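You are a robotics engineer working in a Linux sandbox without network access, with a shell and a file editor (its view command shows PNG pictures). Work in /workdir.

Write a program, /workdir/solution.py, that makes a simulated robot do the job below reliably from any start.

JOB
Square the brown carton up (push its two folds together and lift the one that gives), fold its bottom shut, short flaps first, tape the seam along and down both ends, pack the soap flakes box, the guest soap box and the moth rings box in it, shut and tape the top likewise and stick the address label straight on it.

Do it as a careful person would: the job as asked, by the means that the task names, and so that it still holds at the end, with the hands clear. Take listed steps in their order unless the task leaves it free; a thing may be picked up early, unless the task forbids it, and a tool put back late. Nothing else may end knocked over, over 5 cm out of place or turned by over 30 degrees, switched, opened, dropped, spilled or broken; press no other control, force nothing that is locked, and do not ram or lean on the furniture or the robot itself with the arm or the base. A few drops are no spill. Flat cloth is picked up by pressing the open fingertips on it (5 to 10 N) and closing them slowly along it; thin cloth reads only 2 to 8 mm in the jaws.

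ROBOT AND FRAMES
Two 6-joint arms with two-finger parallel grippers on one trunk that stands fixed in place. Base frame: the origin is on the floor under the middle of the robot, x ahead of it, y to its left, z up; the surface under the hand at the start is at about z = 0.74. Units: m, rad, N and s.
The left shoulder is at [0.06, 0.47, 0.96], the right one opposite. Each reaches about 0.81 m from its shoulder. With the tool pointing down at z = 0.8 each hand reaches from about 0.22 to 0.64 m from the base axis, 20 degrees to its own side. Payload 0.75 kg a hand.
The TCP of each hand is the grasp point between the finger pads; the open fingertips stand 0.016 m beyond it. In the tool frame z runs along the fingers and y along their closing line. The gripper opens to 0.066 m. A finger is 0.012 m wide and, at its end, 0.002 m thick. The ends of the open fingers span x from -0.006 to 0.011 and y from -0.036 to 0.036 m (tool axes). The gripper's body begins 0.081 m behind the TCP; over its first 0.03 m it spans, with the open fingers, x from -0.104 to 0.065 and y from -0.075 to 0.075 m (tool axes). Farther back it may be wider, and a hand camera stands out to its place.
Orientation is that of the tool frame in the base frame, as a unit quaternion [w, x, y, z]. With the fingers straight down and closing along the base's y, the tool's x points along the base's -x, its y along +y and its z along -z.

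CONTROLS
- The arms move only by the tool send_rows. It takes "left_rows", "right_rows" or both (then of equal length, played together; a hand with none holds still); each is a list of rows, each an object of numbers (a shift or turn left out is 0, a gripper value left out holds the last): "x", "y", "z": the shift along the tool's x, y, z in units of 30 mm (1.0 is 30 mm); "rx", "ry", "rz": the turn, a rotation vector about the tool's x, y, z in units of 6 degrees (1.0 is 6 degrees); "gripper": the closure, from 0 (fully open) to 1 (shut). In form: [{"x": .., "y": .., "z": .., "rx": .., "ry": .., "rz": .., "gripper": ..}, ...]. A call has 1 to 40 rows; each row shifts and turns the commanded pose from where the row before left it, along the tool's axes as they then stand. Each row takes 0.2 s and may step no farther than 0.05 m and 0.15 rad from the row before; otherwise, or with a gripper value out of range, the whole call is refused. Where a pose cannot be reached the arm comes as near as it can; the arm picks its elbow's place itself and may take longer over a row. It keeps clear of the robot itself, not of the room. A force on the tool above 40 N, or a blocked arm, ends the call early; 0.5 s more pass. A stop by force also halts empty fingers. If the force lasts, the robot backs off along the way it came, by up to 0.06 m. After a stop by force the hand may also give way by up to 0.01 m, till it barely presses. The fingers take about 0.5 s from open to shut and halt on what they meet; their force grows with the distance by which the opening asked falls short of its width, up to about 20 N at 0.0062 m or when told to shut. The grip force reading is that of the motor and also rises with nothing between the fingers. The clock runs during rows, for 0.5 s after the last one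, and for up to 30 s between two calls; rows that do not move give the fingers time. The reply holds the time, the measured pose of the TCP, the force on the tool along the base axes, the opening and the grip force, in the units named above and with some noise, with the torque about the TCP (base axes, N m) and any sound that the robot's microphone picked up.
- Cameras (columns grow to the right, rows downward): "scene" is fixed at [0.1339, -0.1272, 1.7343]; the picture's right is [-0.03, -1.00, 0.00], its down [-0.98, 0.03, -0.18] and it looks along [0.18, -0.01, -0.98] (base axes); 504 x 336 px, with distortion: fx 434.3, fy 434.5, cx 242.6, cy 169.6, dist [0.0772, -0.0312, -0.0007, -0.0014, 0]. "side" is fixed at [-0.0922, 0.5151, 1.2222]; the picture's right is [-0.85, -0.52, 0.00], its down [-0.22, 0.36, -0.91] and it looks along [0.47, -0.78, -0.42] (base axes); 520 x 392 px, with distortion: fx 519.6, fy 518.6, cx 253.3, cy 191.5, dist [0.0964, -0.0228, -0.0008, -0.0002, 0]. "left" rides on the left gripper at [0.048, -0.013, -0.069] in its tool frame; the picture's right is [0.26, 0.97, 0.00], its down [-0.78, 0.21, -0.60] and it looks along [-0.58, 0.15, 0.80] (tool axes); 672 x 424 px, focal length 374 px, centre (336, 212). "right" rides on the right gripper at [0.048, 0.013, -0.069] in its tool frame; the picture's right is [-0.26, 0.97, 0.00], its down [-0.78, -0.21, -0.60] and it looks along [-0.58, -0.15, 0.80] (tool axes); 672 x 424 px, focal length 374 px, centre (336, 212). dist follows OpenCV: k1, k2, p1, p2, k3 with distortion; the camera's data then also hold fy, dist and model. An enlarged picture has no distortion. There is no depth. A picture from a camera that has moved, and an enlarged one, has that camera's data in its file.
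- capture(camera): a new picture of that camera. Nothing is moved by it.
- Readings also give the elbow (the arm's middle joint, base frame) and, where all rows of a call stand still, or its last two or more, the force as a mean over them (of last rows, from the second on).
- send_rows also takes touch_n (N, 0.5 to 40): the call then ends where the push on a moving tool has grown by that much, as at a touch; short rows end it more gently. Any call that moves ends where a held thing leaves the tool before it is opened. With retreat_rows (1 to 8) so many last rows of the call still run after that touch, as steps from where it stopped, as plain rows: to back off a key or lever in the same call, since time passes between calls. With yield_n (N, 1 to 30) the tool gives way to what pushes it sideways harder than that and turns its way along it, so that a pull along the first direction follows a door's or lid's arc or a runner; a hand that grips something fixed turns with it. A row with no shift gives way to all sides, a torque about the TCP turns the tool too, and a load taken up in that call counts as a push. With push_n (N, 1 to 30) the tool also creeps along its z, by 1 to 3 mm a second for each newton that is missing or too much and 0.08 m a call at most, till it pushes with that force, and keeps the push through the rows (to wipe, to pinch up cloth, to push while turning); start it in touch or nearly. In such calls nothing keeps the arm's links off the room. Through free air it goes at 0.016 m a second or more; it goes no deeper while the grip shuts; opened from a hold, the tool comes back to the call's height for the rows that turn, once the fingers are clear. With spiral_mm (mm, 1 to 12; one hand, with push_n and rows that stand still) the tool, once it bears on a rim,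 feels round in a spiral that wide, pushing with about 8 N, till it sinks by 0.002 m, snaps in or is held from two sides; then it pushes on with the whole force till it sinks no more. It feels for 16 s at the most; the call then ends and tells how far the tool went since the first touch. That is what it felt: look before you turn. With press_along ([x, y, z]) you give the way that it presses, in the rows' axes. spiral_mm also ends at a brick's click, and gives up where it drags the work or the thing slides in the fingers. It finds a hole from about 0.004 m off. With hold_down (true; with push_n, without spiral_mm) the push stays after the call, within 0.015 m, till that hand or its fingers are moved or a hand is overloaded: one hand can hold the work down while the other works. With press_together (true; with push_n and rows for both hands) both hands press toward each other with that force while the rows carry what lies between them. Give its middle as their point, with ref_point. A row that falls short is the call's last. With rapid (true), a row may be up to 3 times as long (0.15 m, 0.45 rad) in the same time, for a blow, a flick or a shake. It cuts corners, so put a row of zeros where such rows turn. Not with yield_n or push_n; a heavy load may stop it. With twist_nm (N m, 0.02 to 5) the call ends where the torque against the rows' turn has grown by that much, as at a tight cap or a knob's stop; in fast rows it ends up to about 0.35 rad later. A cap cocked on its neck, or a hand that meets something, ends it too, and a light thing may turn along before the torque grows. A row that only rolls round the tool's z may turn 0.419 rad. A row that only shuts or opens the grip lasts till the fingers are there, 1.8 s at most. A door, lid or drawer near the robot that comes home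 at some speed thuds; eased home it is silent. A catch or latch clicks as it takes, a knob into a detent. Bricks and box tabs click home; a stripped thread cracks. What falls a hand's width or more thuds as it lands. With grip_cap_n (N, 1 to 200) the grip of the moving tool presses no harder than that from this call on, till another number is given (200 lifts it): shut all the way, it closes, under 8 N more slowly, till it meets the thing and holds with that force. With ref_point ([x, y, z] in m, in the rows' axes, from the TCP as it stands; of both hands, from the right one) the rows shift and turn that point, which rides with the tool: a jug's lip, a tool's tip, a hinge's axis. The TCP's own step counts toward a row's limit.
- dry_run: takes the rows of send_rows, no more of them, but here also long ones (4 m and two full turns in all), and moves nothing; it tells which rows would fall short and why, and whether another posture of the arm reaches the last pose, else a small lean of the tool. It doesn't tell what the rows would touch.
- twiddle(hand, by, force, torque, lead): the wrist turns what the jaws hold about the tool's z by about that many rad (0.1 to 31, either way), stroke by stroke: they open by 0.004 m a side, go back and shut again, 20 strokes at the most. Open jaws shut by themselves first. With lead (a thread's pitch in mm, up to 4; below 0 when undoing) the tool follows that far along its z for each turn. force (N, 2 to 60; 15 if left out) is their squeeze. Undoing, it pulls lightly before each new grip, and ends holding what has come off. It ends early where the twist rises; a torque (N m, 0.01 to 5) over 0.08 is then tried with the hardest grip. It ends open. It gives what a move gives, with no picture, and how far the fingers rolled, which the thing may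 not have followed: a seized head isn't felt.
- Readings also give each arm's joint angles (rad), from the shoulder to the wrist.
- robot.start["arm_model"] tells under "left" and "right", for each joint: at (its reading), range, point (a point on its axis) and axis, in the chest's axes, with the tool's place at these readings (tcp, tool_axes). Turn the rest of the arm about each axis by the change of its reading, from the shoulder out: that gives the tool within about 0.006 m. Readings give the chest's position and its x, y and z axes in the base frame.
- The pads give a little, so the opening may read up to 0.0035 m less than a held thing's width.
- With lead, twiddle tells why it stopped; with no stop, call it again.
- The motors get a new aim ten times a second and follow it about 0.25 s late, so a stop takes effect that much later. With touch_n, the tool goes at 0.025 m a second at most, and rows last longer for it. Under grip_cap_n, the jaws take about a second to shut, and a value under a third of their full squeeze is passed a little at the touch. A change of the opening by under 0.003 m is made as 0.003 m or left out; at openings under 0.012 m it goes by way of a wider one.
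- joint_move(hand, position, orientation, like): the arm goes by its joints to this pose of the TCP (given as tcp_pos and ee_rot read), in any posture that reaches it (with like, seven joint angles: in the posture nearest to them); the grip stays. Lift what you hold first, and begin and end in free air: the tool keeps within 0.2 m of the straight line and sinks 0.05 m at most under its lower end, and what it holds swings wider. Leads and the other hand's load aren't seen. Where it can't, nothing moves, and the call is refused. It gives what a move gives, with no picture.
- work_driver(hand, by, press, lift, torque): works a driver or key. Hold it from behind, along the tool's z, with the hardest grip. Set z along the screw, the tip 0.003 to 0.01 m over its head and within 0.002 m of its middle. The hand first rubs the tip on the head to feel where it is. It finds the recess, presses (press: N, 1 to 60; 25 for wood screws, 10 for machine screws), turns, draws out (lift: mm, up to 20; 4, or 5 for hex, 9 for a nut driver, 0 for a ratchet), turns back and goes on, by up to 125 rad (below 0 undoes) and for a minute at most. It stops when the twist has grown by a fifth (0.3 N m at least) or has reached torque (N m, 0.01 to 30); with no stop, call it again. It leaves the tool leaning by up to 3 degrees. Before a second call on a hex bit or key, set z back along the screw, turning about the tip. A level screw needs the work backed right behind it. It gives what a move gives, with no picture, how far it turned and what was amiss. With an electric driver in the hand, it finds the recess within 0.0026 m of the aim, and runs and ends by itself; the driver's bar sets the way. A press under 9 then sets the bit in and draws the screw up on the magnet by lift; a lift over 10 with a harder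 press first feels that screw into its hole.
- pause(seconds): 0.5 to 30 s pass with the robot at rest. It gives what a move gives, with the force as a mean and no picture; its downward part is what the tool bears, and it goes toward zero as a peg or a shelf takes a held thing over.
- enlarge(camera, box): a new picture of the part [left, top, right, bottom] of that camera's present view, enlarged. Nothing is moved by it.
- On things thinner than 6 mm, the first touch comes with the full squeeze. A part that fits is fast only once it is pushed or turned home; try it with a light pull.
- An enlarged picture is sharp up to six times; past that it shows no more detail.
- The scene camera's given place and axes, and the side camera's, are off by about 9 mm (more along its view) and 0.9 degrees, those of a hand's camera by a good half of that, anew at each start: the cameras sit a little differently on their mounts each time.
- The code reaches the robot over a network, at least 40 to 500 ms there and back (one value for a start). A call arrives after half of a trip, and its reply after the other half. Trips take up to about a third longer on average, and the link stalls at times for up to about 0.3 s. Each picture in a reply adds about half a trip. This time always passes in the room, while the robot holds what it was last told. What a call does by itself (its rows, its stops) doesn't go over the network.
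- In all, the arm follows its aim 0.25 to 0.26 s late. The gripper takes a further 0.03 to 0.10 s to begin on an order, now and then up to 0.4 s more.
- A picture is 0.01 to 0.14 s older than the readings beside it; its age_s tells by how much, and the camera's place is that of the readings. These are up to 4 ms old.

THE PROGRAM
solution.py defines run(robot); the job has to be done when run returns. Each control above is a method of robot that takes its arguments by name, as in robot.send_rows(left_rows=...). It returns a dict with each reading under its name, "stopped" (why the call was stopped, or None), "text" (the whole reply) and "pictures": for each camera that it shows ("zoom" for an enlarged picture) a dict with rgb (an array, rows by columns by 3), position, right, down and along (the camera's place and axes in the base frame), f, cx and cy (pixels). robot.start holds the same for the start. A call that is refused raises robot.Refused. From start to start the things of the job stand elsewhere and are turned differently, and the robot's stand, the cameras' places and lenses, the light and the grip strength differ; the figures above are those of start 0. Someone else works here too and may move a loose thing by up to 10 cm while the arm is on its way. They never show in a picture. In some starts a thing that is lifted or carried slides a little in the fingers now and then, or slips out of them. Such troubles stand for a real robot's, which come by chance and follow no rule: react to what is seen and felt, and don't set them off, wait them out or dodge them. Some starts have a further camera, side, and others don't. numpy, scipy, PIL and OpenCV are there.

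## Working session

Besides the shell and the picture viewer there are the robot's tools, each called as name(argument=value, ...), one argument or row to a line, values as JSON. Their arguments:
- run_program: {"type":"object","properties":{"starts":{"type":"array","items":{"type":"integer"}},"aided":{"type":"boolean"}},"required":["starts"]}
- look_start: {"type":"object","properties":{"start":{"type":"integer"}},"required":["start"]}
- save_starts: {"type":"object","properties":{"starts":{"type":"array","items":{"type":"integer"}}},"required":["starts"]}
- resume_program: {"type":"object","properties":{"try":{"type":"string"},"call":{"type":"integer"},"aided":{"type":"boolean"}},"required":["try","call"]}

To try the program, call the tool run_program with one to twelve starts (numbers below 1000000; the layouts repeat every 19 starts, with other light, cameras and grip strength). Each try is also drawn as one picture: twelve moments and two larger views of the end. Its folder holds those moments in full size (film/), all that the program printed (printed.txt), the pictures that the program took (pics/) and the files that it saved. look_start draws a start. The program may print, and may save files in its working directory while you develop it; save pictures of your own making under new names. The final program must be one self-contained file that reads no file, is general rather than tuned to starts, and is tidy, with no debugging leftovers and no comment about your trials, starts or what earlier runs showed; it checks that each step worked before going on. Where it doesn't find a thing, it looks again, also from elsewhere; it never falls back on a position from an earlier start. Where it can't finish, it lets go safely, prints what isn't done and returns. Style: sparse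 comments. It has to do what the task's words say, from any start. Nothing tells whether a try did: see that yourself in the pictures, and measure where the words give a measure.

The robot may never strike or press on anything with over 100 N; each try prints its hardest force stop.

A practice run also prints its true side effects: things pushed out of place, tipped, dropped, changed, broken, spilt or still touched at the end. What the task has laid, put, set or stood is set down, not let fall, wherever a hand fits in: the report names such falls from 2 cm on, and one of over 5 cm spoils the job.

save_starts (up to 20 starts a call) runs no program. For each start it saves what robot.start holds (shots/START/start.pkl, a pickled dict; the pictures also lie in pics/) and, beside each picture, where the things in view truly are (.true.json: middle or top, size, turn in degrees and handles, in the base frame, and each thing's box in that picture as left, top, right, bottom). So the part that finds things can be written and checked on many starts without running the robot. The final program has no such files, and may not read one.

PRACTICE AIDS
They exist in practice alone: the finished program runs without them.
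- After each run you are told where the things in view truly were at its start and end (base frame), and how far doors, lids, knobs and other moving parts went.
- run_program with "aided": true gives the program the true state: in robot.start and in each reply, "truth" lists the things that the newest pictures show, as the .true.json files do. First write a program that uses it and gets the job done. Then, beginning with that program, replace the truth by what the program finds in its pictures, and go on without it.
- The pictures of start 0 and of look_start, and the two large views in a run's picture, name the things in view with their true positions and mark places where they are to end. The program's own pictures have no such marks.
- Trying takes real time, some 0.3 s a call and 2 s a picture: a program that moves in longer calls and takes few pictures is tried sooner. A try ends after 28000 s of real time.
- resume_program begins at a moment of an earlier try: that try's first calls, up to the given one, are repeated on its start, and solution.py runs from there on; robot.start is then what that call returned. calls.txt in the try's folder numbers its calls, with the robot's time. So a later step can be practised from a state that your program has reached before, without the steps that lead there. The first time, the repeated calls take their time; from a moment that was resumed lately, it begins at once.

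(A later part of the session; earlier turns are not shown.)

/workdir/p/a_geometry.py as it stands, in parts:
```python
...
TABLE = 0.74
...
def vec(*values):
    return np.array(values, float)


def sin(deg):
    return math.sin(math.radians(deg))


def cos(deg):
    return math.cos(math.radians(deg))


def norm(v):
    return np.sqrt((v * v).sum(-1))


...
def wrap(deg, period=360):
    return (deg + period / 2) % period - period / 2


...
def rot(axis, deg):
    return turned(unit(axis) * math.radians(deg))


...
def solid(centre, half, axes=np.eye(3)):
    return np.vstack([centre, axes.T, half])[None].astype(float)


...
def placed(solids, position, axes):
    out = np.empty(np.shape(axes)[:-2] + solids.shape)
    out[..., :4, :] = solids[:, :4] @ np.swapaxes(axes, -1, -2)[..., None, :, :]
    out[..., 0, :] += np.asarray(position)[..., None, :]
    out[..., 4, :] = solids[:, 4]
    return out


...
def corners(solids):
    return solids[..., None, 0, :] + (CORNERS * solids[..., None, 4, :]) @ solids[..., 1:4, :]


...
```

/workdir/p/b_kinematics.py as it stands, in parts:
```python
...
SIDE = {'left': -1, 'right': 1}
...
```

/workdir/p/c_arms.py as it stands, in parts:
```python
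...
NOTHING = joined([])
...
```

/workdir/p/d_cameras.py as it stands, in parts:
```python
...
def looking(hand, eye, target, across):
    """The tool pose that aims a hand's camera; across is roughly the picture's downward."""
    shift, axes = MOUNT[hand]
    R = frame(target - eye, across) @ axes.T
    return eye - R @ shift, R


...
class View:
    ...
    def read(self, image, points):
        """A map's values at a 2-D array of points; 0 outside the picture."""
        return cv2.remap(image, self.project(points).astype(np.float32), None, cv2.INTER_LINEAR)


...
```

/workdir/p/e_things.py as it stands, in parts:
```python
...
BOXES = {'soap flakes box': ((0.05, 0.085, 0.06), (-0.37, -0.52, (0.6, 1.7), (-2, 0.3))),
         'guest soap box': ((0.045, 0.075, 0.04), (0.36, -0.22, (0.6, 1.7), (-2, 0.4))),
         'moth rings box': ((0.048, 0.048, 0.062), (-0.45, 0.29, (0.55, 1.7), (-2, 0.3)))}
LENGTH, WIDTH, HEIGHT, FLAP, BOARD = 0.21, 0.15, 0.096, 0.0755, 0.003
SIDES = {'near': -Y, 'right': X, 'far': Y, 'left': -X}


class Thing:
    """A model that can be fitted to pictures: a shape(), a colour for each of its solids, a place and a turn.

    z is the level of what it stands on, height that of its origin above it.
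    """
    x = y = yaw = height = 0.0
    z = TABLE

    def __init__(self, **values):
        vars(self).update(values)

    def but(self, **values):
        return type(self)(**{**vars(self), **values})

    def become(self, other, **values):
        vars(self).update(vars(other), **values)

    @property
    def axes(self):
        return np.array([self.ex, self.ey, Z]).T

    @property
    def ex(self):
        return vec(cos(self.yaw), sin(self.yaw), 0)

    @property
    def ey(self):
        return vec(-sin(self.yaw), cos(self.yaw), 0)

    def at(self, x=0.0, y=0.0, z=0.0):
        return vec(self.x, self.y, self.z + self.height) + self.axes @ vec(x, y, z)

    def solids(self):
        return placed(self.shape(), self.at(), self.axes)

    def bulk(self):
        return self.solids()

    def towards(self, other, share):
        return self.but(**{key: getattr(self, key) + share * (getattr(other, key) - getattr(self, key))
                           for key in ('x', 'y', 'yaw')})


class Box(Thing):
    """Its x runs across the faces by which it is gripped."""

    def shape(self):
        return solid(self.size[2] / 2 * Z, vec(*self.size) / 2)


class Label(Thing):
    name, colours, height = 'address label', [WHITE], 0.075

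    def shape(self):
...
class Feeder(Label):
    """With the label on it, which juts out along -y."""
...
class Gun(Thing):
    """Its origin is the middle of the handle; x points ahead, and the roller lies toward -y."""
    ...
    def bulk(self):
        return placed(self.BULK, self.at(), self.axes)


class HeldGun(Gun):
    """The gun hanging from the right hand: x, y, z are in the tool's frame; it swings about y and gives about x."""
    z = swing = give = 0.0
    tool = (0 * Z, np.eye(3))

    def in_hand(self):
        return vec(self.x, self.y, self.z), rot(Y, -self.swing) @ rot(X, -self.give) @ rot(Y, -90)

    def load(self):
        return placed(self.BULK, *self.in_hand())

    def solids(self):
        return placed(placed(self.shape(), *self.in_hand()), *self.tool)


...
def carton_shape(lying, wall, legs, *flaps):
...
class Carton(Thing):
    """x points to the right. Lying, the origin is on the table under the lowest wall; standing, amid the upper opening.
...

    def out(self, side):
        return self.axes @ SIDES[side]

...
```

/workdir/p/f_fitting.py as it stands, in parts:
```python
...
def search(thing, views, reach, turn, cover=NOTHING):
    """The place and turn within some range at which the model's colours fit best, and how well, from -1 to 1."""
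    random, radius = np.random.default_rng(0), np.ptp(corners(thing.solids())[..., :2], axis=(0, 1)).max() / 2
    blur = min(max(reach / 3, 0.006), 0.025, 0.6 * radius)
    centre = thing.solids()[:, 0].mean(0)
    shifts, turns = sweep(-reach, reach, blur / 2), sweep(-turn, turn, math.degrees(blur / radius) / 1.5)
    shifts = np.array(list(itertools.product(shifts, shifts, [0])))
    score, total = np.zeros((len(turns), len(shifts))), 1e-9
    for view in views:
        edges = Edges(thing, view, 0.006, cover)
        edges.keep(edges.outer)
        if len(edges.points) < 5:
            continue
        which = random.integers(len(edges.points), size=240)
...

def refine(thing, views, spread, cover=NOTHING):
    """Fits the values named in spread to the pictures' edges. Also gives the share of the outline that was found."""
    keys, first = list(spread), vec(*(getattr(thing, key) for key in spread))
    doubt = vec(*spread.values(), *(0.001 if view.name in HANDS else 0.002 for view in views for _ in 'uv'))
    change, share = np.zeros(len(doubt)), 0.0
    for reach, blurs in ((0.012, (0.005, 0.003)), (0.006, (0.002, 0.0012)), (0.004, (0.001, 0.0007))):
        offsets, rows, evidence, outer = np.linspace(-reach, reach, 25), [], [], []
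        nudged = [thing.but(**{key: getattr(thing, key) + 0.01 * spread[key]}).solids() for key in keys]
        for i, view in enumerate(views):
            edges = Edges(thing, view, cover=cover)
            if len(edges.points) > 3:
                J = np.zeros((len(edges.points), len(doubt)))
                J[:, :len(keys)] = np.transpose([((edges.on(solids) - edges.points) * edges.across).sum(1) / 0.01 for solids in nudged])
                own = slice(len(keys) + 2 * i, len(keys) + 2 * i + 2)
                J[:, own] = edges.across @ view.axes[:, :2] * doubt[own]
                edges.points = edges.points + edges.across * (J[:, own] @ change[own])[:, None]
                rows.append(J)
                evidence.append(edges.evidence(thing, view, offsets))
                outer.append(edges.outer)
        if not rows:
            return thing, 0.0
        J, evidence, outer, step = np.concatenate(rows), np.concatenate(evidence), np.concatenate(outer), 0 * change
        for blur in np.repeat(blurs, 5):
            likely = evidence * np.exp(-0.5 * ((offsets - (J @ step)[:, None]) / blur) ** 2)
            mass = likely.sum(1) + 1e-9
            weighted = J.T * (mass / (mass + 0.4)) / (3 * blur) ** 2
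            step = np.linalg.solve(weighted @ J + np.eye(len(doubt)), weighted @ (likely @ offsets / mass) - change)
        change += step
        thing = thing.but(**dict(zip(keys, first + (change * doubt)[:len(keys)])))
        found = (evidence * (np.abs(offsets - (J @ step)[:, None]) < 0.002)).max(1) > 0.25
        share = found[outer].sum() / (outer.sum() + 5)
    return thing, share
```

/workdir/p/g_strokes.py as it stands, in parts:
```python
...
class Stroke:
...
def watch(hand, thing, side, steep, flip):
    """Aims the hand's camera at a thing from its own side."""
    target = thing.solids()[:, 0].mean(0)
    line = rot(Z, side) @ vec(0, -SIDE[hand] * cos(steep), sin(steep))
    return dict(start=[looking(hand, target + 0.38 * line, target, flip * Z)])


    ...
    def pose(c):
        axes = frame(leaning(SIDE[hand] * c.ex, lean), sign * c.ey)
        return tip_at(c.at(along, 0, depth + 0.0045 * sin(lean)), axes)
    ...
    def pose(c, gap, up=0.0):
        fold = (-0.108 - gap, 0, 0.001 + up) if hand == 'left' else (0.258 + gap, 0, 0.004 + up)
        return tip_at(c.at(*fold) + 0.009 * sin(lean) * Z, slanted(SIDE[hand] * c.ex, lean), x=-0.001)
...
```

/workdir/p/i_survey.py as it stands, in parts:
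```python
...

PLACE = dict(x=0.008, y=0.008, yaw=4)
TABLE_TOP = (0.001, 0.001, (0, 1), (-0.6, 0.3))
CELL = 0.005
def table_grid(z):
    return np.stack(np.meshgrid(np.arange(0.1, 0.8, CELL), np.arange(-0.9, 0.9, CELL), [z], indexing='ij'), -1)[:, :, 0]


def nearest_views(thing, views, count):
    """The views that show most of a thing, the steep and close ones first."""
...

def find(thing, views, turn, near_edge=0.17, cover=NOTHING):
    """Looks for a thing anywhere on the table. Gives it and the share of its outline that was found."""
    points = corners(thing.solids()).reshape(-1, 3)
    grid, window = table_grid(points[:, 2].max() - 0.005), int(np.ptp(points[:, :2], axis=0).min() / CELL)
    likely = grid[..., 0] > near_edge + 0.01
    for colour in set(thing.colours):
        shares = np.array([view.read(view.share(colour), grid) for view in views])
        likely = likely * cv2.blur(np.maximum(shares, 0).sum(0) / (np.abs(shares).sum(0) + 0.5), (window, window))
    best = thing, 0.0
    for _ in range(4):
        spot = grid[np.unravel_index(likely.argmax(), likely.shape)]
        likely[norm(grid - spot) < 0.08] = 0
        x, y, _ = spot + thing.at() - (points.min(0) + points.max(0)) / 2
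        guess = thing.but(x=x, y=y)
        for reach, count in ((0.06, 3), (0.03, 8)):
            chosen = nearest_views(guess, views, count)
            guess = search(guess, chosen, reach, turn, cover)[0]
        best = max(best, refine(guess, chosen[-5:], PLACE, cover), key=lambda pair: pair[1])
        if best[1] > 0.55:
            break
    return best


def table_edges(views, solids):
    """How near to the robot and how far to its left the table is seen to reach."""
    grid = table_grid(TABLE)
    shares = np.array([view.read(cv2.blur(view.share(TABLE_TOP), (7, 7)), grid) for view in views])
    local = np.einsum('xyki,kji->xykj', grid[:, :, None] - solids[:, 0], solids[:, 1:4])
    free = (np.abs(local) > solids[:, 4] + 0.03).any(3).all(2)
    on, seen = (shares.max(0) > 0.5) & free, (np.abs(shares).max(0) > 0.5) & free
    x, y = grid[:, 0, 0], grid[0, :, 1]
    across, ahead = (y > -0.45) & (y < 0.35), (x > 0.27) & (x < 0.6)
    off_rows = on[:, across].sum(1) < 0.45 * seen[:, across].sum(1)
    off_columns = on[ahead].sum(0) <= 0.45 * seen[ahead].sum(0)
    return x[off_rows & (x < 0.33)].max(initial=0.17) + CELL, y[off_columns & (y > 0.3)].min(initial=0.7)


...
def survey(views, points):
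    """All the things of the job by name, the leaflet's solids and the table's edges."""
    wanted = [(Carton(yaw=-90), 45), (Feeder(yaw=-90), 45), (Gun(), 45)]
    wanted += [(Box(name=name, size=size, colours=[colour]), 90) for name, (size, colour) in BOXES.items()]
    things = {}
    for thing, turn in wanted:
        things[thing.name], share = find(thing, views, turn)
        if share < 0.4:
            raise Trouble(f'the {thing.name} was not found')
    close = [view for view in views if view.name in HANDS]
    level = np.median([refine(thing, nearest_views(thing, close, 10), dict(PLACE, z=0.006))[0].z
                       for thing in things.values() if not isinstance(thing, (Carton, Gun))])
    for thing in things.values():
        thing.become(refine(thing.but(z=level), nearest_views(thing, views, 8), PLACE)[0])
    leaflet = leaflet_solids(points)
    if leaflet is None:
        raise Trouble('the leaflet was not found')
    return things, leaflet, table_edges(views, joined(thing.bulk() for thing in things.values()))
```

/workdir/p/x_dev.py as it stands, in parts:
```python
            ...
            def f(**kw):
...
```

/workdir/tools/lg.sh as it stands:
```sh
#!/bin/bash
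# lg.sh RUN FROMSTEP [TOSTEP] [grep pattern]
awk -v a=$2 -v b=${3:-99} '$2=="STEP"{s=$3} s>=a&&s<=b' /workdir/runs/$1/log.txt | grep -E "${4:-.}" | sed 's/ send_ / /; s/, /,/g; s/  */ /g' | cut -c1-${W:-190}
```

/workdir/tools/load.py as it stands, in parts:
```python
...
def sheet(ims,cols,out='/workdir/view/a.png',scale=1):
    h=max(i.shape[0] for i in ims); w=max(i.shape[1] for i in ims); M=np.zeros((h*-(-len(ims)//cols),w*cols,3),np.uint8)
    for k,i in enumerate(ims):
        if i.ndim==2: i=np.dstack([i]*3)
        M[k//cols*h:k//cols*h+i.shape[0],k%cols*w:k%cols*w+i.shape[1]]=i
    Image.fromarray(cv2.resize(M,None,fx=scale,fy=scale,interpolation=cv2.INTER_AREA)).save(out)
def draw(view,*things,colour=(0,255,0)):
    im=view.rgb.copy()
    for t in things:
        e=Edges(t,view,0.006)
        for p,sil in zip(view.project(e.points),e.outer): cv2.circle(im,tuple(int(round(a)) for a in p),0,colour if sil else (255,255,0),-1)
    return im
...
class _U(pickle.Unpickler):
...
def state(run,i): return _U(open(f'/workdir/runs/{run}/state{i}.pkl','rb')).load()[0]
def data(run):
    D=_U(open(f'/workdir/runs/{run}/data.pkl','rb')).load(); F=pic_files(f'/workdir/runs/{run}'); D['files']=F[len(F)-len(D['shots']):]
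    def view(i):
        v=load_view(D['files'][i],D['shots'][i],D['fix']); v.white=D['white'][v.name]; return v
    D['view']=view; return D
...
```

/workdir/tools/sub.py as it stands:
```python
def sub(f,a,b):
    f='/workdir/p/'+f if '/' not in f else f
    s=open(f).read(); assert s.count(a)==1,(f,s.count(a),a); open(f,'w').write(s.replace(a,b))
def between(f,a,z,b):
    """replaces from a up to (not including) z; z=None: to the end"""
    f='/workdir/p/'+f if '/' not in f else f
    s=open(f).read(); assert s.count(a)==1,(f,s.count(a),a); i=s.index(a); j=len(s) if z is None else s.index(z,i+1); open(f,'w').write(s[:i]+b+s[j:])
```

```bash
cd /workdir && cat > /tmp/t.py <<'E'
exec(open('/workdir/tools/load.py').read())
D=data('074_start6'); n0=[i for i,s in enumerate(D['shots']) if s[0]<=86]
V=[D['view'](i) for i in n0 if D['shots'][i][1]!='side']
s0=search
def search(t,v,r,turn,c=NOTHING):
    o=s0(t,v,r,turn,c); print('search',round(r,3),round(turn),np.round([t.x,t.y,t.yaw],3),'->',np.round([o[0].x,o[0].y,o[0].yaw,o[1]],3)); return o
g,sh=find(Gun(),V,45); print(g.x,g.y,g.yaw,sh)
ch=nearest_views(g,V,8); sheet([draw(v,g) for v in ch],4,scale=0.55)
E
OMP_NUM_THREADS=1 python /tmp/t.py | tail
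```

```text
search 0.018 10 [ 0.326 -0.545 33.   ] -> [ 0.334 -0.555 40.424  0.604]
search 0.06 45 [ 0.354 -0.467  0.   ] -> [ 0.334 -0.555 40.424  0.604]
search 0.009 6 [ 0.337 -0.557 42.224] -> [ 0.336 -0.558 42.224  0.514]
search 0.03 45 [ 0.334 -0.555 40.424] -> [ 0.336 -0.558 42.224  0.514]
0.33598715226628734 -0.5579905863792074 42.49706077675267 0.7458100558659218
```

View /workdir/view/a.png

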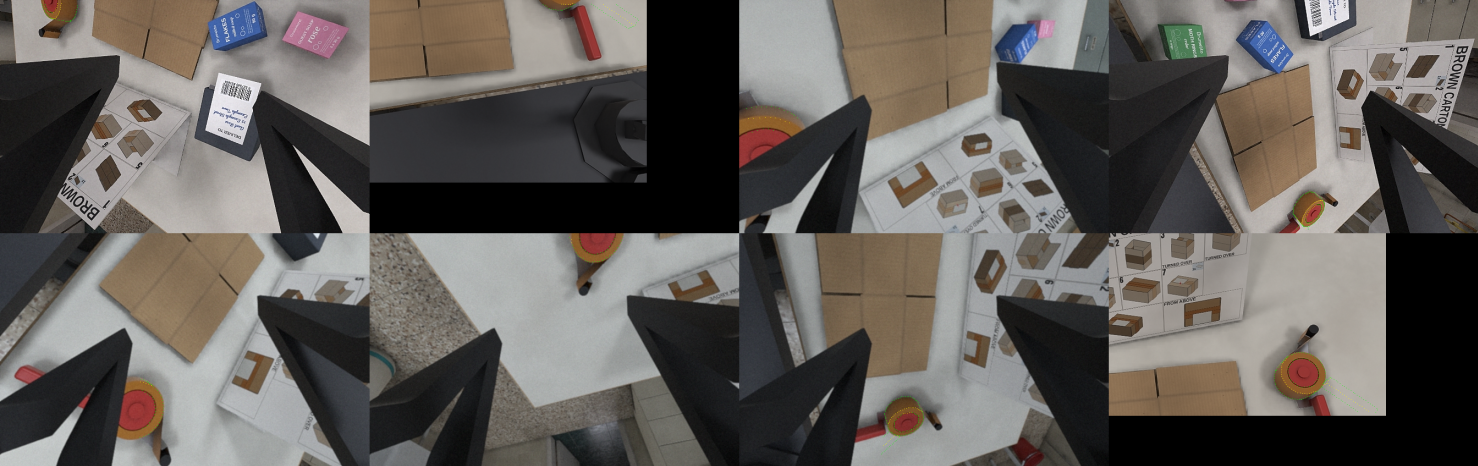

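```bash
cd /workdir && cat > /tmp/e.py <<'E'
exec(open('/workdir/tools/sub.py').read())
between('i_survey.py',"def find(thing","def table_edges","""def find(variants, views, turn, cover=NOTHING):
    \"\"\"Looks anywhere on the table for a thing, in any of some variants. Gives it and the share of its outline that was found.\"\"\"
    points = corners(variants[0].solids()).reshape(-1, 3)
    grid, window = table_grid(points[:, 2].max() - 0.005), int(np.ptp(points[:, :2], axis=0).min() / CELL)
    likely = grid[..., 0] > 0.18
    for colour in set(variants[0].colours):
        shares = np.array([view.read(view.share(colour), grid) for view in views])
        likely = likely * cv2.blur(np.maximum(shares, 0).sum(0) / (np.abs(shares).sum(0) + 0.5), (window, window))
    best = variants[0], 0.0
    for _ in range(4):
        spot = grid[np.unravel_index(likely.argmax(), likely.shape)]
        likely[norm(grid - spot) < 0.08] = 0
        for thing in variants:
            x, y, _ = spot + thing.at() - thing.middle()
            guess = thing.but(x=x, y=y)
            guess = search(guess, nearest_views(guess, views, 4), 0.06, turn, cover)[0]
            best = max(best, refine(guess, nearest_views(guess, views, 6), PLACE, cover), key=lambda pair: pair[1])
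        if best[1] > 0.55:
            break
    return best


""")
sub('i_survey.py',"""    wanted = [(Carton(yaw=-90), 45), (Feeder(yaw=-90), 45), (Gun(), 45)]
    wanted += [(Box(name=name, size=size, colours=[colour]), 90) for name, (size, colour) in BOXES.items()]
    things = {}
    for thing, turn in wanted:
        things[thing.name], share = find(thing, views, turn)
""","""    wanted = [([Carton(yaw=-90)], 45), ([Feeder(yaw=-90)], 45), ([Gun(yaw=yaw) for yaw in (0, -35, 35)], 25)]
    wanted += [([Box(name=name, size=size, colours=[colour])], 90) for name, (size, colour) in BOXES.items()]
    things = {}
    for variants, turn in wanted:
        thing, share = find(variants, views, turn)
        things[thing.name] = thing
""")
sub('e_things.py',"""    def bulk(self):
        return self.solids()

    def towards""","""    def bulk(self):
        return self.solids()

    def middle(self):
        return self.solids()[:, 0].mean(0)

    def towards""")
sub('f_fitting.py',"    centre = thing.solids()[:, 0].mean(0)\n","    centre = thing.middle()\n")
sub('g_strokes.py',"""    target = thing.solids()[:, 0].mean(0)
    line = rot(Z, side) @ vec(0, -SIDE[hand] * cos(steep), sin(steep))
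    return dict(start=[looking(hand, target + 0.38 * line, target, flip * Z)])""","""    line = rot(Z, side) @ vec(0, -SIDE[hand] * cos(steep), sin(steep))
    return dict(start=[looking(hand, thing.middle() + 0.38 * line, thing.middle(), flip * Z)])""")
E
python /tmp/e.py; cat > /tmp/t.py <<'E'
exec(open('/workdir/tools/load.py').read())
for run in sys.argv[1:]:
    D=data(run); n1=int(open(f'/workdir/runs/{run}/log.txt').read().split(' STEP 1 ')[0].split('\n')[-1]); n0=[i for i,s in enumerate(D['shots']) if s[0]<=n1]
    V=[D['view'](i) for i in n0 if D['shots'][i][1]!='side']; t=time.time(); j=state(run,1)
    o=[]
    for var,turn in [([Carton(yaw=-90)], 45), ([Feeder(yaw=-90)], 45), ([Gun(yaw=yaw) for yaw in (0, -35, 35)], 25)]+[([Box(name=name, size=size, colours=[colour])], 90) for name, (size, colour) in BOXES.items()]:
        g,sh=find(var,V,turn); b=j.things[g.name]; o.append(f'{g.name[:4]} {1000*norm(g.at()-b.at()):.0f} {wrap(g.yaw-b.yaw,180):.0f} {sh:.2f}')
    print(run,o,round(time.time()-t))
E
(OMP_NUM_THREADS=1 python /tmp/t.py 074_start6 074_start0 | tail & OMP_NUM_THREADS=1 python /tmp/t.py 074_start1 074_start9 | tail; wait); cat tools/build.py
```

```text
074_start1 ['cart 2 0 0.94', 'labe 2 0 0.92', 'tape 2 0 0.85', 'soap 2 -0 0.98', 'gues 2 -0 0.94', 'moth 2 0 0.97'] 5
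074_start9 ['cart 3 0 0.99', 'labe 3 0 0.88', 'tape 4 0 0.79', 'soap 3 0 0.97', 'gues 3 -0 0.86', 'moth 3 -0 0.84'] 5
074_start6 ['cart 2 0 0.98', 'labe 0 0 0.92', 'tape 85 -39 0.91', 'soap 0 0 0.98', 'gues 0 0 0.91', 'moth 0 0 0.92'] 4
074_start0 ['cart 0 0 0.99', 'labe 0 -0 0.92', 'tape 0 -0 0.87', 'soap 0 0 0.95', 'gues 0 -0 0.96', 'moth 0 0 0.87'] 5
"""build.py final | dev [LAST] [RUN:STEP ...]"""
import sys,glob,base64,zlib,re
a=sys.argv[1:]; src=''.join(open(f).read() for f in sorted(glob.glob('/workdir/p/[a-l]_*.py')))
if a[0]=='final': src+=open('/workdir/p/m_run.py').read()
else:
    R=[]; last=[x for x in a[1:] if ':' not in x]
    for run,step in (x.split(':') for x in a[1:] if ':' in x):
        d=f'/workdir/runs/{run}'; R.append(base64.b64encode(zlib.compress(open(f'{d}/state{step}.pkl','rb').read())).decode())
        print('try',run,'call',re.search(rf'^(\d+) STEP {step} .*',open(d+'/log.txt').read(),re.M).group(0))
    src+=f'RESUME={R!r}\nLAST={last[0] if last else None}\n'+open('/workdir/p/x_dev.py').read()
compile(src,'solution.py','exec'); open('/workdir/solution.py','w').write(src); print(len(src.split('\n')),'lines')
```

```bash
cd /workdir && cat > /tmp/t.py <<'E'
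exec(open('/workdir/tools/load.py').read())
for run in ('074_start0','074_start6','074_start9'):
    D=data(run); last={}
    for l in D['looks']:
        for n in ('address label','label feeder','leaflet'):
            t=l[5].get(n)
            if t and (k:=(tuple(t['centre']),t['yaw']))!=last.get(n): print(run,l[0],l[1],n,k,t['call']); last[n]=k
    print(list(D['truth']))
E
OMP_NUM_THREADS=1 python /tmp/t.py | cut -c1-700 | tail -20; tools/lg.sh 074_start0 2 4 'LOOK|READY|STEP' | cut -c1-170
```

```text
074_start0 89 to park_box address label ((0.468, 0.078, 0.815), -112.0) 89
074_start0 89 to park_box label feeder ((0.492, 0.068, 0.777), -112.0) 89
074_start0 402 carry.away address label ((0.467, 0.088, 0.815), -119.0) 402
074_start0 402 carry.away label feeder ((0.49, 0.076, 0.777), -119.0) 402
074_start0 599 carry.away address label ((0.468, 0.088, 0.815), -118.0) 599
074_start0 599 carry.away label feeder ((0.49, 0.076, 0.777), -118.0) 599
074_start0 721 to watch address label ((0.317, -0.101, 0.84), 177.0) 721
['brown carton', 'soap flakes box', 'brown carton inside', 'guest soap box', 'moth rings box', 'address label', 'label feeder', 'brown carton back wall', 'brown carton back top flap', 'brown carton back bottom flap', 'brown carton left bottom flap', 'brown carton front top flap', 'brown carton left wall', 'brown carton left top flap', 'brown carton front bottom flap', 'carton leaflet', 'red tape gun', 'brown carton right wall', 'brown carton right top flap', 'brown carton right bottom flap']
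074_start6 90 to park_box address label ((0.513, 0.165, 0.815), -86.0) 90
074_start6 90 to park_box label feeder ((0.538, 0.167, 0.777), -86.0) 90
['brown carton', 'soap flakes box', 'brown carton inside', 'guest soap box', 'moth rings box', 'address label', 'brown carton left wall', 'brown carton left bottom flap', 'brown carton front bottom flap', 'brown carton back wall', 'brown carton left top flap', 'brown carton back bottom flap', 'brown carton front top flap', 'brown carton right wall', 'brown carton back top flap', 'brown carton right bottom flap', 'red tape gun', 'brown carton right top flap', 'carton leaflet', 'label feeder']
074_start9 91 to park_box address label ((0.486, 0.107, 0.815), -75.0) 91
074_start9 91 to park_box label feeder ((0.511, 0.114, 0.777), -75.0) 91
['brown carton', 'soap flakes box', 'brown carton inside', 'guest soap box', 'moth rings box', 'address label', 'brown carton back wall', 'brown carton back top flap', 'carton leaflet', 'brown carton right wall', 'brown carton left wall', 'brown carton back bottom flap', 'brown carton right top flap', 'brown carton front top flap', 'brown carton left top flap', 'brown carton right bottom flap', 'red tape gun', 'brown carton front bottom flap', 'brown carton left bottom flap', 'label feeder']
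150 STEP 2 square the carton up clock 293 real 262
153 READY slide left {'lean': 25} 11 slide right {'lean': 25} 15
157 LOOK#9 carton 357,-190,-102.9 w2 n0 r0 f0 l0 -> 357,-190,-102.8 w2 n0 r0 f0 l0 share 0.94 slr | T [0.344,-0.189,0.742] -103.0 t0 w2/2 F0 R-0 B0 L0
167 LOOK#10 carton 326,-92,-90.0 w2 n0 r0 f0 l0 -> 331,-93,-90.7 w2 n5 r-1 f1 l1 share 0.97 slr | T [0.317,-0.093,0.742] -90.0 t0 w2/2 F0 R-0 B0 L0
169 READY slide left {'lean': 12} 11 slide right {'lean': 25} 15
173 LOOK#11 carton 331,-93,-90.7 w2 n5 r-1 f1 l1 -> 331,-93,-90.6 w2 n5 r-1 f1 l1 share 0.97 slr | T [0.317,-0.093,0.742] -90.0 t0 w2/2 F0 R-0 B? L0
183 LOOK#12 carton 326,-92,-90.0 w2 n5 r-1 f1 l1 -> 329,-92,-90.5 w2 n10 r-1 f1 l0 share 0.97 slr | T [0.316,-0.091,0.742] -90.0 t0 w2/2 F0 R-0 B? L0
185 READY stop_fold left {} 7 lift_fold right {'lean': 30} 15
189 LOOK#13 carton 329,-92,-90.5 w2 n10 r-1 f1 l0 -> 329,-92,-90.6 w2 n10 r-1 f1 l0 share 0.94 slr | T [0.316,-0.091,0.742] -90.0 t0 w2/2 F0 R-0 B0 L0
201 LOOK#14 carton 329,-92,-90.6 w90 n10 r-1 f1 l0 -> 329,-90,-92.5 w92 n10 r-1 f1 l0 share 0.91 slr | T [0.318,-0.09,0.742] -92.0 t0 w91/91 F? R-0 B0 L-0
203 READY brace left {'swing': 10,'dip': 0.45,'sign': 1} 13
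212 LOOK#15 carton 329,-90,-92.5 w84 n10 r-1 f1 l44 -> 328,-75,-94.3 w85 n10 r-1 f1 l41 share 0.70 slr | T [0.315,-0.075,0.743] -94.0 t1 w84/84 F-2 R-0 B-1 L43
212 STEP 3 stand it on its head clock 398 real 375
217 READY carry left {'twist': -18,'tilt': 7,'sign': 1} 15 carry right {'twist': -18,'tilt': 7,'sign': 1} 15
221 LOOK#16 carton 328,-75,-94.3 w85 n10 r-1 f1 l41 -> 330,-74,-94.2 w85 n10 r-1 f1 l41 share 0.65 slr | T [0.315,-0.075,0.743] -94.0 t1 w84/84 F? R-0 B-1 L43
231 LOOK#17 carton 335,-55,-90.0 w84 n0 r0 f0 l44 -> 339,-52,-87.6 w83 n-4 r1 f-2 l43 share 0.80 sr | T [0.25,-0.048,0.864] -88.0 t90 w83/83 F-3 R-0 B-1 L43
231 STEP 4 fold the bottom shut clock 445 real 425
235 READY hold_short left {'sign': 1} 15 span_shorts right {} 15
239 LOOK#18 carton 339,-52,-87.6 w83 n-4 r1 f-2 l43 -> 338,-54,-87.4 w82 n-3 r1 f-2 l42 share 0.71 slr | T [0.25,-0.048,0.864] -88.0 t90 w83/83 F-3 R-0 B-1 L43
246 LOOK#19 carton 338,-54,-87.4 w88 n-3 r1 f-2 l90 -> 337,-62,-90.6 w87 n-3 r3 f-2 l90 share 0.57 slr | T [0.248,-0.056,0.864] -91.0 t90 w87/87 F-2 R1 B-1 L78
252 READY pinch_long left {'sign': 1} 15
255 LOOK#20 carton 337,-62,-90.6 w90 n-3 r90 f-2 l90 -> 336,-55,-90.3 w87 n-3 r93 f-1 l91 share 0.81 sr | T [0.247,-0.051,0.864] -90.0 t90 w87/87 F-2 R93 B-1 L92
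266 READY hold_long left {'sign': 1} 15
270 LOOK#21 carton 336,-55,-90.3 w87 n34 r93 f-1 l91 -> 335,-55,-91.1 w88 n37 r94 f-1 l89 share 0.77 slr | T [0.248,-0.05,0.864] -91.0 t90 w88/88 F38 R94 B-1 L93
275 READY push_long right {'sign': 1} 15
279 LOOK#22 carton 335,-55,-91.1 w88 n90 r94 f-1 l89 -> 337,-55,-91.0 w88 n91 r91 f-3 l90 share 0.87 slr | T [0.251,-0.051,0.864] -91.0 t90 w88/88 F90 R90 B-1 L90
287 READY watch left {'side': 0,'steep': 48,'flip': 1} 15 watch right {'side': 0,'steep': 48,'flip': 1} 15
291 LOOK#23 carton 337,-55,-91.0 w88 n46 r87 f52 l87 -> 331,-56,-92.1 w88 n52 r83 f45 l85 share 0.94 slr | T [0.243,-0.049,0.864] -92.0 t90 w87/87 F53 R89 B45 L89
```

```bash
cd /workdir && tools/lg.sh 074_start0 10 15 'LOOK|READY|STEP|box\.(down|around)|spread_.*bend' | cut -c1-175; sed -n 1,60p p/a_geometry.py | grep -n "^def \|^[A-Z]" | head -40; grep -n "^def \|^[A-Z].* = " p/a_geometry.py p/b_kinematics.py | cut -c1-150
```

```text
402 STEP 10 spread the top flaps clock 832 real 977
410 READY spread_short left {} 15 spread_short right {} 15
414 LOOK#39 carton 328,-19,-90.0 w90 n1 r0 f-2 l-0 -> 328,-19,-90.0 w90 n1 r0 f-2 l-0 share 0.82 slr | T [0.394,-0.018,0.79] -90.0 t90 w90/90 F-1 R-0 B1 L1
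417 spread_short.bend L[6,-8,2] w0.0 R[5,5,3] w0.0
422 LOOK#40 carton 328,-19,-90.0 w90 n1 r-26 f-2 l-26 -> 330,-18,-90.2 w90 n0 r-26 f-1 l-26 share 0.81 slr | T [0.394,-0.018,0.79] -90.0 t90 w90/90 F-1 R-26 B1 L-26
424 READY spread_long left {} 15 spread_long right {} 15
428 LOOK#41 carton 330,-18,-90.2 w90 n0 r-26 f-1 l-26 -> 330,-18,-90.2 w90 n-0 r-25 f-1 l-28 share 0.70 slr | T [0.394,-0.018,0.79] -90.0 t90 w90/90 F-1 R-26 B1 L-26
431 spread_long.bend L[7,0,6] w0.0 R[-13,-6,3] w0.0
436 LOOK#42 carton 330,-18,-90.2 w90 n-23 r-25 f-23 l-28 -> 329,-15,-87.3 w90 n-21 r-25 f-23 l-27 share 0.68 slr | T [0.395,-0.012,0.79] -88.0 t90 w90/90 F-22 R-26 B-20 L-26
436 STEP 11 pack the soap flakes box clock 893 real 1044
440 LOOK#43 carton 329,-15,-87.3 w90 n-21 r-25 f-23 l-27 -> 329,-15,-87.3 w90 n-20 r-25 f-23 l-27 share 0.65 slr | T [0.395,-0.012,0.79] -88.0 t90 w90/90 F-22 R-26 B-20 L-26
443 READY pack_box left {'side': 45} 9
446 LOOK#44 soap flakes box 453,270,0.1 -> 453,271,0.1 share 0.90 sl | T [0.442,0.27,0.77] 0.0 t0
450 LOOK#45 soap flakes box 453,271,0.1 -> 453,270,0.4 share 0.89 sl | T [0.442,0.27,0.77] 0.0 t0
451 pack_box.around L[1,-2,4] w66.0
452 pack_box.around L[4,-2,7] w48.8
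457 pack_box.down L[-2,4,2] w48.8
458 pack_box.down L[0,1,0] w58.0
463 LOOK#46 soap flakes box 345,-54,-87.3 -> 342,-54,-87.8 share 0.61 sl | T [0.331,-0.055,0.777] -88.0 t0
463 STEP 12 pack the guest soap box clock 942 real 1102
466 LOOK#47 carton 329,-15,-87.3 w90 n-20 r-25 f-23 l-27 -> 330,-15,-87.6 w90 n-21 r-25 f-23 l-26 share 0.83 sl | T [0.395,-0.012,0.79] -88.0 t90 w90/90 F-22 R-26 B-20 L-26
468 READY pack_box left {'side': 45} -0
471 LOOK#48 guest soap box 333,416,-89.5 -> 334,416,-89.6 share 0.88 sl | T [0.323,0.416,0.76] -90.0 t0
475 LOOK#49 guest soap box 334,416,-89.6 -> 334,416,-89.5 share 0.86 sl | T [0.323,0.416,0.76] -90.0 t0
476 pack_box.around L[1,0,4] w66.0
477 pack_box.around L[4,-1,6] w44.8
482 pack_box.down L[1,-2,2] w44.8
483 pack_box.down L[0,0,2] w52.8
488 LOOK#50 guest soap box 302,21,-87.6 -> 297,19,-87.8 share 0.79 sl | T [0.287,0.019,0.767] -88.0 t0
488 STEP 13 pack the moth rings box clock 986 real 1152
491 LOOK#51 carton 330,-15,-87.6 w90 n-21 r-25 f-23 l-26 -> 330,-15,-87.7 w90 n-21 r-25 f-23 l-26 share 0.92 sl | T [0.395,-0.012,0.79] -88.0 t90 w90/90 F-22 R-26 B-20 L-26
493 READY pack_box left {'side': 45} 3
496 LOOK#52 moth rings box 454,391,-89.9 -> 455,391,-89.9 share 0.88 sl | T [0.444,0.391,0.771] -90.0 t0
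500 LOOK#53 moth rings box 455,391,-89.9 -> 455,392,-89.6 share 0.88 sl | T [0.444,0.391,0.771] -90.0 t0
501 pack_box.around L[1,-2,4] w65.6
502 pack_box.around L[0,0,5] w46.8
507 pack_box.down L[1,-1,1] w46.6
508 pack_box.down L[-1,0,3] w56.6
515 LOOK#54 moth rings box 371,21,-87.7 -> 369,21,-87.9 share 0.67 ssl | T [0.358,0.02,0.778] -178.0 t0
515 STEP 14 check what is packed clock 1030 real 1205
519 READY watch left {'side': 0,'steep': 48,'flip': 1} 15 watch right {'side': 0,'steep': 48,'flip': 1} 15
523 LOOK#55 soap flakes box 342,-54,-87.8 -> 343,-54,-87.8 share 0.87 slr | T [0.331,-0.055,0.777] -88.0 t0
527 LOOK#56 guest soap box 297,19,-87.8 -> 298,19,-87.9 share 0.85 slr | T [0.287,0.019,0.767] -88.0 t0
531 LOOK#57 moth rings box 369,21,-87.9 -> 369,21,-87.5 share 0.74 slr | T [0.358,0.02,0.778] -178.0 t0
531 STEP 15 fold the top shut clock 1051 real 1226
533 READY hold_short left {'sign': 1} 15 span_shorts right {} 15
537 LOOK#58 carton 330,-15,-87.7 w90 n-21 r-25 f-23 l-26 -> 329,-16,-87.2 w90 n-21 r-25 f-23 l-26 share 0.80 slr | T [0.395,-0.012,0.79] -88.0 t90 w90/90 F-22 R-26 B-20 L-26
546 READY pinch_long left {'sign': 1} 15
549 LOOK#59 carton 329,-16,-87.2 w90 n-21 r90 f-23 l90 -> 331,-16,-87.6 w90 n-21 r87 f-23 l89 share 0.66 sr | T [0.397,-0.013,0.79] -88.0 t90 w90/90 F-22 R92 B-20 L92
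558 READY hold_long left {'sign': 1} 15
562 LOOK#60 carton 331,-16,-87.6 w90 n34 r87 f-23 l89 -> 330,-17,-87.6 w90 n37 r85 f-22 l84 share 0.86 slr | T [0.396,-0.013,0.79] -88.0 t90 w90/90 F-22 R92 B38 L92
567 READY push_long right {'sign': 1} 15
571 LOOK#61 carton 330,-17,-87.6 w90 n90 r85 f-22 l84 -> 330,-17,-87.9 w90 n90 r85 f-22 l86 share 0.89 slr | T [0.396,-0.013,0.79] -88.0 t90 w90/90 F-22 R90 B90 L90
579 READY watch left {'side': 0,'steep': 48,'flip': 1} 15 watch right {'side': 0,'steep': 48,'flip': 1} 15
583 LOOK#62 carton 330,-17,-87.9 w90 n46 r87 f52 l87 -> 330,-17,-87.9 w90 n49 r87 f44 l87 share 0.97 slr | T [0.395,-0.014,0.79] -88.0 t90 w90/90 F44 R87 B50 L87
11:X, Y, Z = np.eye(3)
12:TABLE = 0.74
22:def vec(*values):
26:def sin(deg):
30:def cos(deg):
34:def norm(v):
38:def unit(v):
42:def cross(a, b):
46:def heading(v):
50:def wrap(deg, period=360):
54:def sweep(first, last, step):
58:def turned(vector):
p/a_geometry.py:11:X, Y, Z = np.eye(3)
p/a_geometry.py:12:TABLE = 0.74
p/a_geometry.py:22:def vec(*values):
p/a_geometry.py:26:def sin(deg):
p/a_geometry.py:30:def cos(deg):
p/a_geometry.py:34:def norm(v):
p/a_geometry.py:38:def unit(v):
p/a_geometry.py:42:def cross(a, b):
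p/a_geometry.py:46:def heading(v):
p/a_geometry.py:50:def wrap(deg, period=360):
p/a_geometry.py:54:def sweep(first, last, step):
p/a_geometry.py:58:def turned(vector):
p/a_geometry.py:62:def turn_of(R):
p/a_geometry.py:66:def rot(axis, deg):
p/a_geometry.py:70:def frame(z, y):
p/a_geometry.py:76:def frame_x(z, x):
p/a_geometry.py:80:def moved(pose, shift):
p/a_geometry.py:84:def blend(a, b, shares):
p/a_geometry.py:89:def steps_between(a, b, step, turn=0.12):
p/a_geometry.py:93:def fill(paths, step, turn=0.12):
p/a_geometry.py:105:def solid(centre, half, axes=np.eye(3)):
p/a_geometry.py:109:def block(low, high):
p/a_geometry.py:113:def grown(solids, by):
p/a_geometry.py:117:def joined(sets):
p/a_geometry.py:121:def placed(solids, position, axes):
p/a_geometry.py:129:def seen_from(solids, position, axes):
p/a_geometry.py:133:CORNERS = np.array(list(itertools.product((-1., 1.), repeat=3)))
p/a_geometry.py:136:def corners(solids):
p/a_geometry.py:140:def separation(a, b):
p/a_geometry.py:156:def gaps(moving, others, horizon=0.06):
p/a_geometry.py:169:def cast(eye, points, solids):
p/b_kinematics.py:3:HANDS = ('left', 'right')
p/b_kinematics.py:4:SIDE = {'left': -1, 'right': 1}
p/b_kinematics.py:5:OTHER = {'left': 'right', 'right': 'left'}
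p/b_kinematics.py:6:SHOULDER = {'left': vec(0.06, 0.47, 0.96), 'right': vec(0.06, -0.47, 0.96)}
p/b_kinematics.py:7:LOW = vec(-3.054, -1.815, 0.24, -3.054, -1.8326, -3.054)
p/b_kinematics.py:8:HIGH = vec(3.054, 1.2217, 3.1067, 3.054, 2.199, 3.054)
p/b_kinematics.py:9:LEVER = vec(0.6, 0.6, 0.45, 0.2, 0.22, 0.11)
p/b_kinematics.py:10:OPEN = 0.066
p/b_kinematics.py:11:DOWN = np.diag([-1., 1., -1.])
p/b_kinematics.py:12:PLATFORM = block((-0.4, -0.7, 0.6), (0.175, 0.7, 0.832))
p/b_kinematics.py:13:UPPER_ARM = joined([block((-0.025, -0.05, 0.06), (0.025, 0.05, 0.31)), block((0, -0.055, 0.27), (0.09, 0.055, 0.33))])
p/b_kinematics.py:14:FOREARM = joined([block((-0.028, -0.05, -0.02), (0.028, 0.05, 0.2)), block((-0.03, -0.04, 0.2), (0.03, 0.04, 0.32))])
p/b_kinematics.py:15:FINGER_CUTS = (0, 0.007, 0.016, 0.028, 0.043, 0.06, 0.091)
p/b_kinematics.py:16:ARM_PARTS, BODY_PARTS, FINGER_PARTS = 4, 5, 2 * (len(FINGER_CUTS) - 1)
p/b_kinematics.py:19:def spin(axis, angle):
p/b_kinematics.py:29:def links(hand, q):
p/b_kinematics.py:37:def forward(hand, q):
p/b_kinematics.py:41:def jacobian(hand, q):
p/b_kinematics.py:47:def postures(hand, poses):
p/b_kinematics.py:68:def nearest_posture(hand, poses, like):
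p/b_kinematics.py:73:def joint_room(q):
p/b_kinematics.py:78:def spare_reach(q):
p/b_kinematics.py:84:def hand_shape(hand, width):
p/b_kinematics.py:98:def arm_shape(hand, q, tool_shape):
p/b_kinematics.py:103:def tip_at(point, axes, y=0.0, x=0.0035, depth=0.0):
```

```bash
cd /workdir && grep -n "def steady_gun\|def align_gun\|def show_gun\|def find\|def middle\|detour" p/*.py | cut -c1-140
python tools/build.py dev 9 074_start9:5 074_start0:5
```

```text
p/e_things.py:54:    def middle(self):
p/g_strokes.py:293:def align_gun(hand, gun, held):
p/g_strokes.py:322:def show_gun(hand, c, held):
p/i_survey.py:23:def find(variants, views, turn, cover=NOTHING):
p/l_steps.py:63:                    detour = best_place(room, target.but(yaw=c.yaw), lambda via: needs_to_shift(room, slide, HANDS, via, tar
p/l_steps.py:65:                    way = detour.needs[-1:] if detour.slack > rate_all(room, way) + 0.003 else way
p/l_steps.py:188:    def steady_gun(self):
try 074_start9 call 323 STEP 5 take the tape gun for the bottom clock 534 real 541
try 074_start0 call 291 STEP 5 take the tape gun for the bottom clock 580 real 581
2264 lines
```

```bash
cd /workdir && cat > /tmp/e.py <<'E'
exec(open('/workdir/tools/sub.py').read())
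# ---- things
sub('e_things.py',"""SIDES = {'near': -Y, 'right': X, 'far': Y, 'left': -X}
""","""SIDES = {'near': -Y, 'right': X, 'far': Y, 'left': -X}
PLACE = dict(x=0.008, y=0.008, yaw=4)
""")
sub('i_survey.py',"PLACE = dict(x=0.008, y=0.008, yaw=4)\n","")
sub('e_things.py',"""    z is the level of what it stands on, height that of its origin above it.
    \"\"\"
    x = y = yaw = height = 0.0
    z = TABLE
""","""    z is the level of what it stands on, height that of its origin above it; doubts are the values that a look may change.
    \"\"\"
    x = y = yaw = height = 0.0
    z, doubts = TABLE, PLACE
""")
sub('e_things.py',"""    def towards(self, other, share):""","""    def variants(self):
        \"\"\"How the thing may lie when it has to be looked for anew.\"\"\"
        return [self]

    def towards(self, other, share):""")
sub('e_things.py',"""        return solid(self.size[2] / 2 * Z, vec(*self.size) / 2)
""","""        return solid(self.size[2] / 2 * Z, vec(*self.size) / 2)

    def variants(self):
        sizes = dict.fromkeys((*sorted(np.delete(self.size, up)), self.size[up]) for up in (2, 1, 0))
        return [self.but(size=size, yaw=self.yaw + turn, height=0.0) for size in sizes for turn in (0, 90)]
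""")
sub('e_things.py',"""        return placed(self.BULK, self.at(), self.axes)
""","""        return placed(self.BULK, self.at(), self.axes)

    def variants(self):
        return [self.but(yaw=yaw) for yaw in range(-150, 181, 30)]
""")
sub('e_things.py',"""    def shape(self):
        return carton_shape(self.lying""","""    @property
    def doubts(self):
        if self.lying:
            return PLACE if self.wall < 6 else dict(PLACE, wall=5, left=8) if self.wall > 70 else dict(PLACE, wall=5)
        return dict(PLACE, wall=3, **dict.fromkeys(SIDES, 8))

    def variants(self):
        return [self.but(wall=wall, left=44 * (wall == 84)) for wall in (2, 12, 25, 38, 50, 65, 84)] if self.lying else [self]

    def shape(self):
        return carton_shape(self.lying""")
sub('e_things.py',"""    def out(self, side):""","""    def holds(self, thing):
        return not self.lying and (np.abs((thing.at() - self.at()) @ self.axes)[:2] < (LENGTH / 2, WIDTH / 2)).all()

    def out(self, side):""")
# ---- fitting
sub('f_fitting.py',"""def refine(thing, views, spread, cover=NOTHING):
    \"\"\"Fits the values named in spread to the pictures' edges. Also gives the share of the outline that was found.\"\"\"
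""","""Fit = collections.namedtuple('Fit', 'thing share score')


def refine(thing, views, spread, cover=NOTHING):
    \"\"\"Fits the values named in spread to the pictures' edges; tells the share of the outline found, and a score of all edges.\"\"\"
""")
sub('f_fitting.py',"    change, share = np.zeros(len(doubt)), 0.0\n","    change = np.zeros(len(doubt))\n")
sub('f_fitting.py',"            return thing, 0.0\n","            return Fit(thing, 0.0, 0.0)\n")
sub('f_fitting.py',"""        found = (evidence * (np.abs(offsets - (J @ step)[:, None]) < 0.002)).max(1) > 0.25
        share = found[outer].sum() / (outer.sum() + 5)
    return thing, share
""","""    found = (evidence * (np.abs(offsets - (J @ step)[:, None]) < 0.002)).max(1) > 0.25
    return Fit(thing, found[outer].sum() / (outer.sum() + 5), found.sum() - 0.5 * len(found))


def best_fit(guesses, views, cover=NOTHING):
    return max((refine(guess, views, guess.doubts, cover) for guess in guesses), key=lambda fit: fit.score)


def fit_flaps(carton, views, cover):
    \"\"\"Tries each flap of a standing carton at all its likely angles.\"\"\"
    for side in ('near', 'far', 'left', 'right') * 2:
        angles = getattr(carton, side), -25, 0, 25, 50, 88
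        fit = best_fit([carton.but(**{side: angle}) for angle in angles], views, cover)
        carton = fit.thing
    return fit
""")
sub('e_things.py',"""    z = swing = give = 0.0
    tool = (0 * Z, np.eye(3))
""","""    z = swing = give = 0.0
    tool, doubts = (0 * Z, np.eye(3)), dict(x=0.002, z=0.005, swing=4, give=2)
""")
between('i_survey.py',"    best = variants[0], 0.0\n","def table_edges","""    best = Fit(variants[0], 0.0, 0.0)
    for _ in range(4):
        spot = grid[np.unravel_index(likely.argmax(), likely.shape)]
        likely[norm(grid - spot) < 0.08] = 0
        for thing in variants:
            x, y, _ = spot + thing.at() - thing.middle()
            guess = thing.but(x=x, y=y)
            guess = search(guess, nearest_views(guess, views, 4), 0.06, turn, cover)[0]
            best = max(best, refine(guess, nearest_views(guess, views, 6), guess.doubts, cover), key=lambda fit: fit.share)
        if best.share > 0.55:
            break
    return best


""")
sub('i_survey.py',"Gives it and the share of its outline that was found.\"\"\"","Gives the best fit.\"\"\"")
sub('i_survey.py',"        thing, share = find(variants, views, turn)\n","        thing, share, _ = find(variants, views, turn)\n")
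sub('i_survey.py',"dict(PLACE, z=0.006))[0].z","dict(PLACE, z=0.006)).thing.z")
sub('i_survey.py',"nearest_views(thing, views, 8), PLACE)[0])","nearest_views(thing, views, 8), PLACE).thing)")
E
python /tmp/e.py; cat > /tmp/t.py <<'E'
exec(open('/workdir/tools/load.py').read())
def show(t): return f'{t.x * 1000:.0f},{t.y * 1000:.0f},{t.yaw:.1f} w{t.wall:.0f} n{t.near:.0f} r{t.right:.0f} f{t.far:.0f} l{t.left:.0f}'
for run,i,init in (('074_start9',38,{}),('074_start9',30,dict(near=0,far=0,left=0,right=0)),('074_start0',35,dict(near=50,far=50)),('074_start0',42,dict(near=50,far=0,left=88)),('074_start0',17,dict(near=50,far=50,left=88,right=88)),('074_start0',62,dict(near=-20,far=-20,left=-20,right=-20))):
    D=data(run); n,tag,before,after,fit,truth,shots=D['looks'][i]; V=[D['view'](k) for k in fit[2]]; t=time.time()
    c=before.but(**init); c=search(c,V,0.018,8,fit[4])[0]; f=fit_flaps(c,V,fit[4]); print(show(after),'|',show(f.thing),round(f.share,2),f.score,[v.name for v in V],round(time.time()-t,1))
E
OMP_NUM_THREADS=1 python /tmp/t.py | tail
```

```text
359,-139,-94.9 w89 n93 r90 f88 l90 | 359,-138,-94.8 w88 n52 r85 f53 l79 0.97 125.0 ['scene', 'left', 'right'] 2.2
329,-27,-92.5 w87 n53 r84 f45 l82 | 329,-27,-92.5 w87 n53 r85 f45 l83 0.88 170.5 ['scene', 'left', 'right'] 3.0
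355,-153,-94.4 w89 n87 r90 f89 l90 | 355,-153,-94.8 w90 n87 r86 f91 l88 0.94 41.5 ['scene', 'left'] 1.8
329,-15,-87.3 w90 n-21 r-25 f-23 l-27 | 330,-16,-87.8 w91 n-21 r-24 f-23 l82 0.59 97.5 ['scene', 'left', 'right'] 2.5
339,-52,-87.6 w83 n-4 r1 f-2 l43 | 338,-52,-87.5 w82 n-3 r1 f-2 l43 0.79 116.5 ['scene', 'right'] 2.7
330,-17,-87.9 w90 n49 r87 f44 l87 | 330,-17,-87.9 w90 n49 r92 f44 l87 0.97 238.5 ['scene', 'left', 'right'] 3.8
```

```bash
cd /workdir && cat > /tmp/t.py <<'E'
exec(open('/workdir/tools/load.py').read())
D=data('074_start0'); ims=[]
for i in (32,37,79):
    n,tag,before,after,fit,truth,shots=D['looks'][i]
    ims+=[D['view'](k).rgb for k in shots]
sheet(ims,3,scale=0.62)
E
OMP_NUM_THREADS=1 python /tmp/t.py | tail
```

```text
(no output)
```

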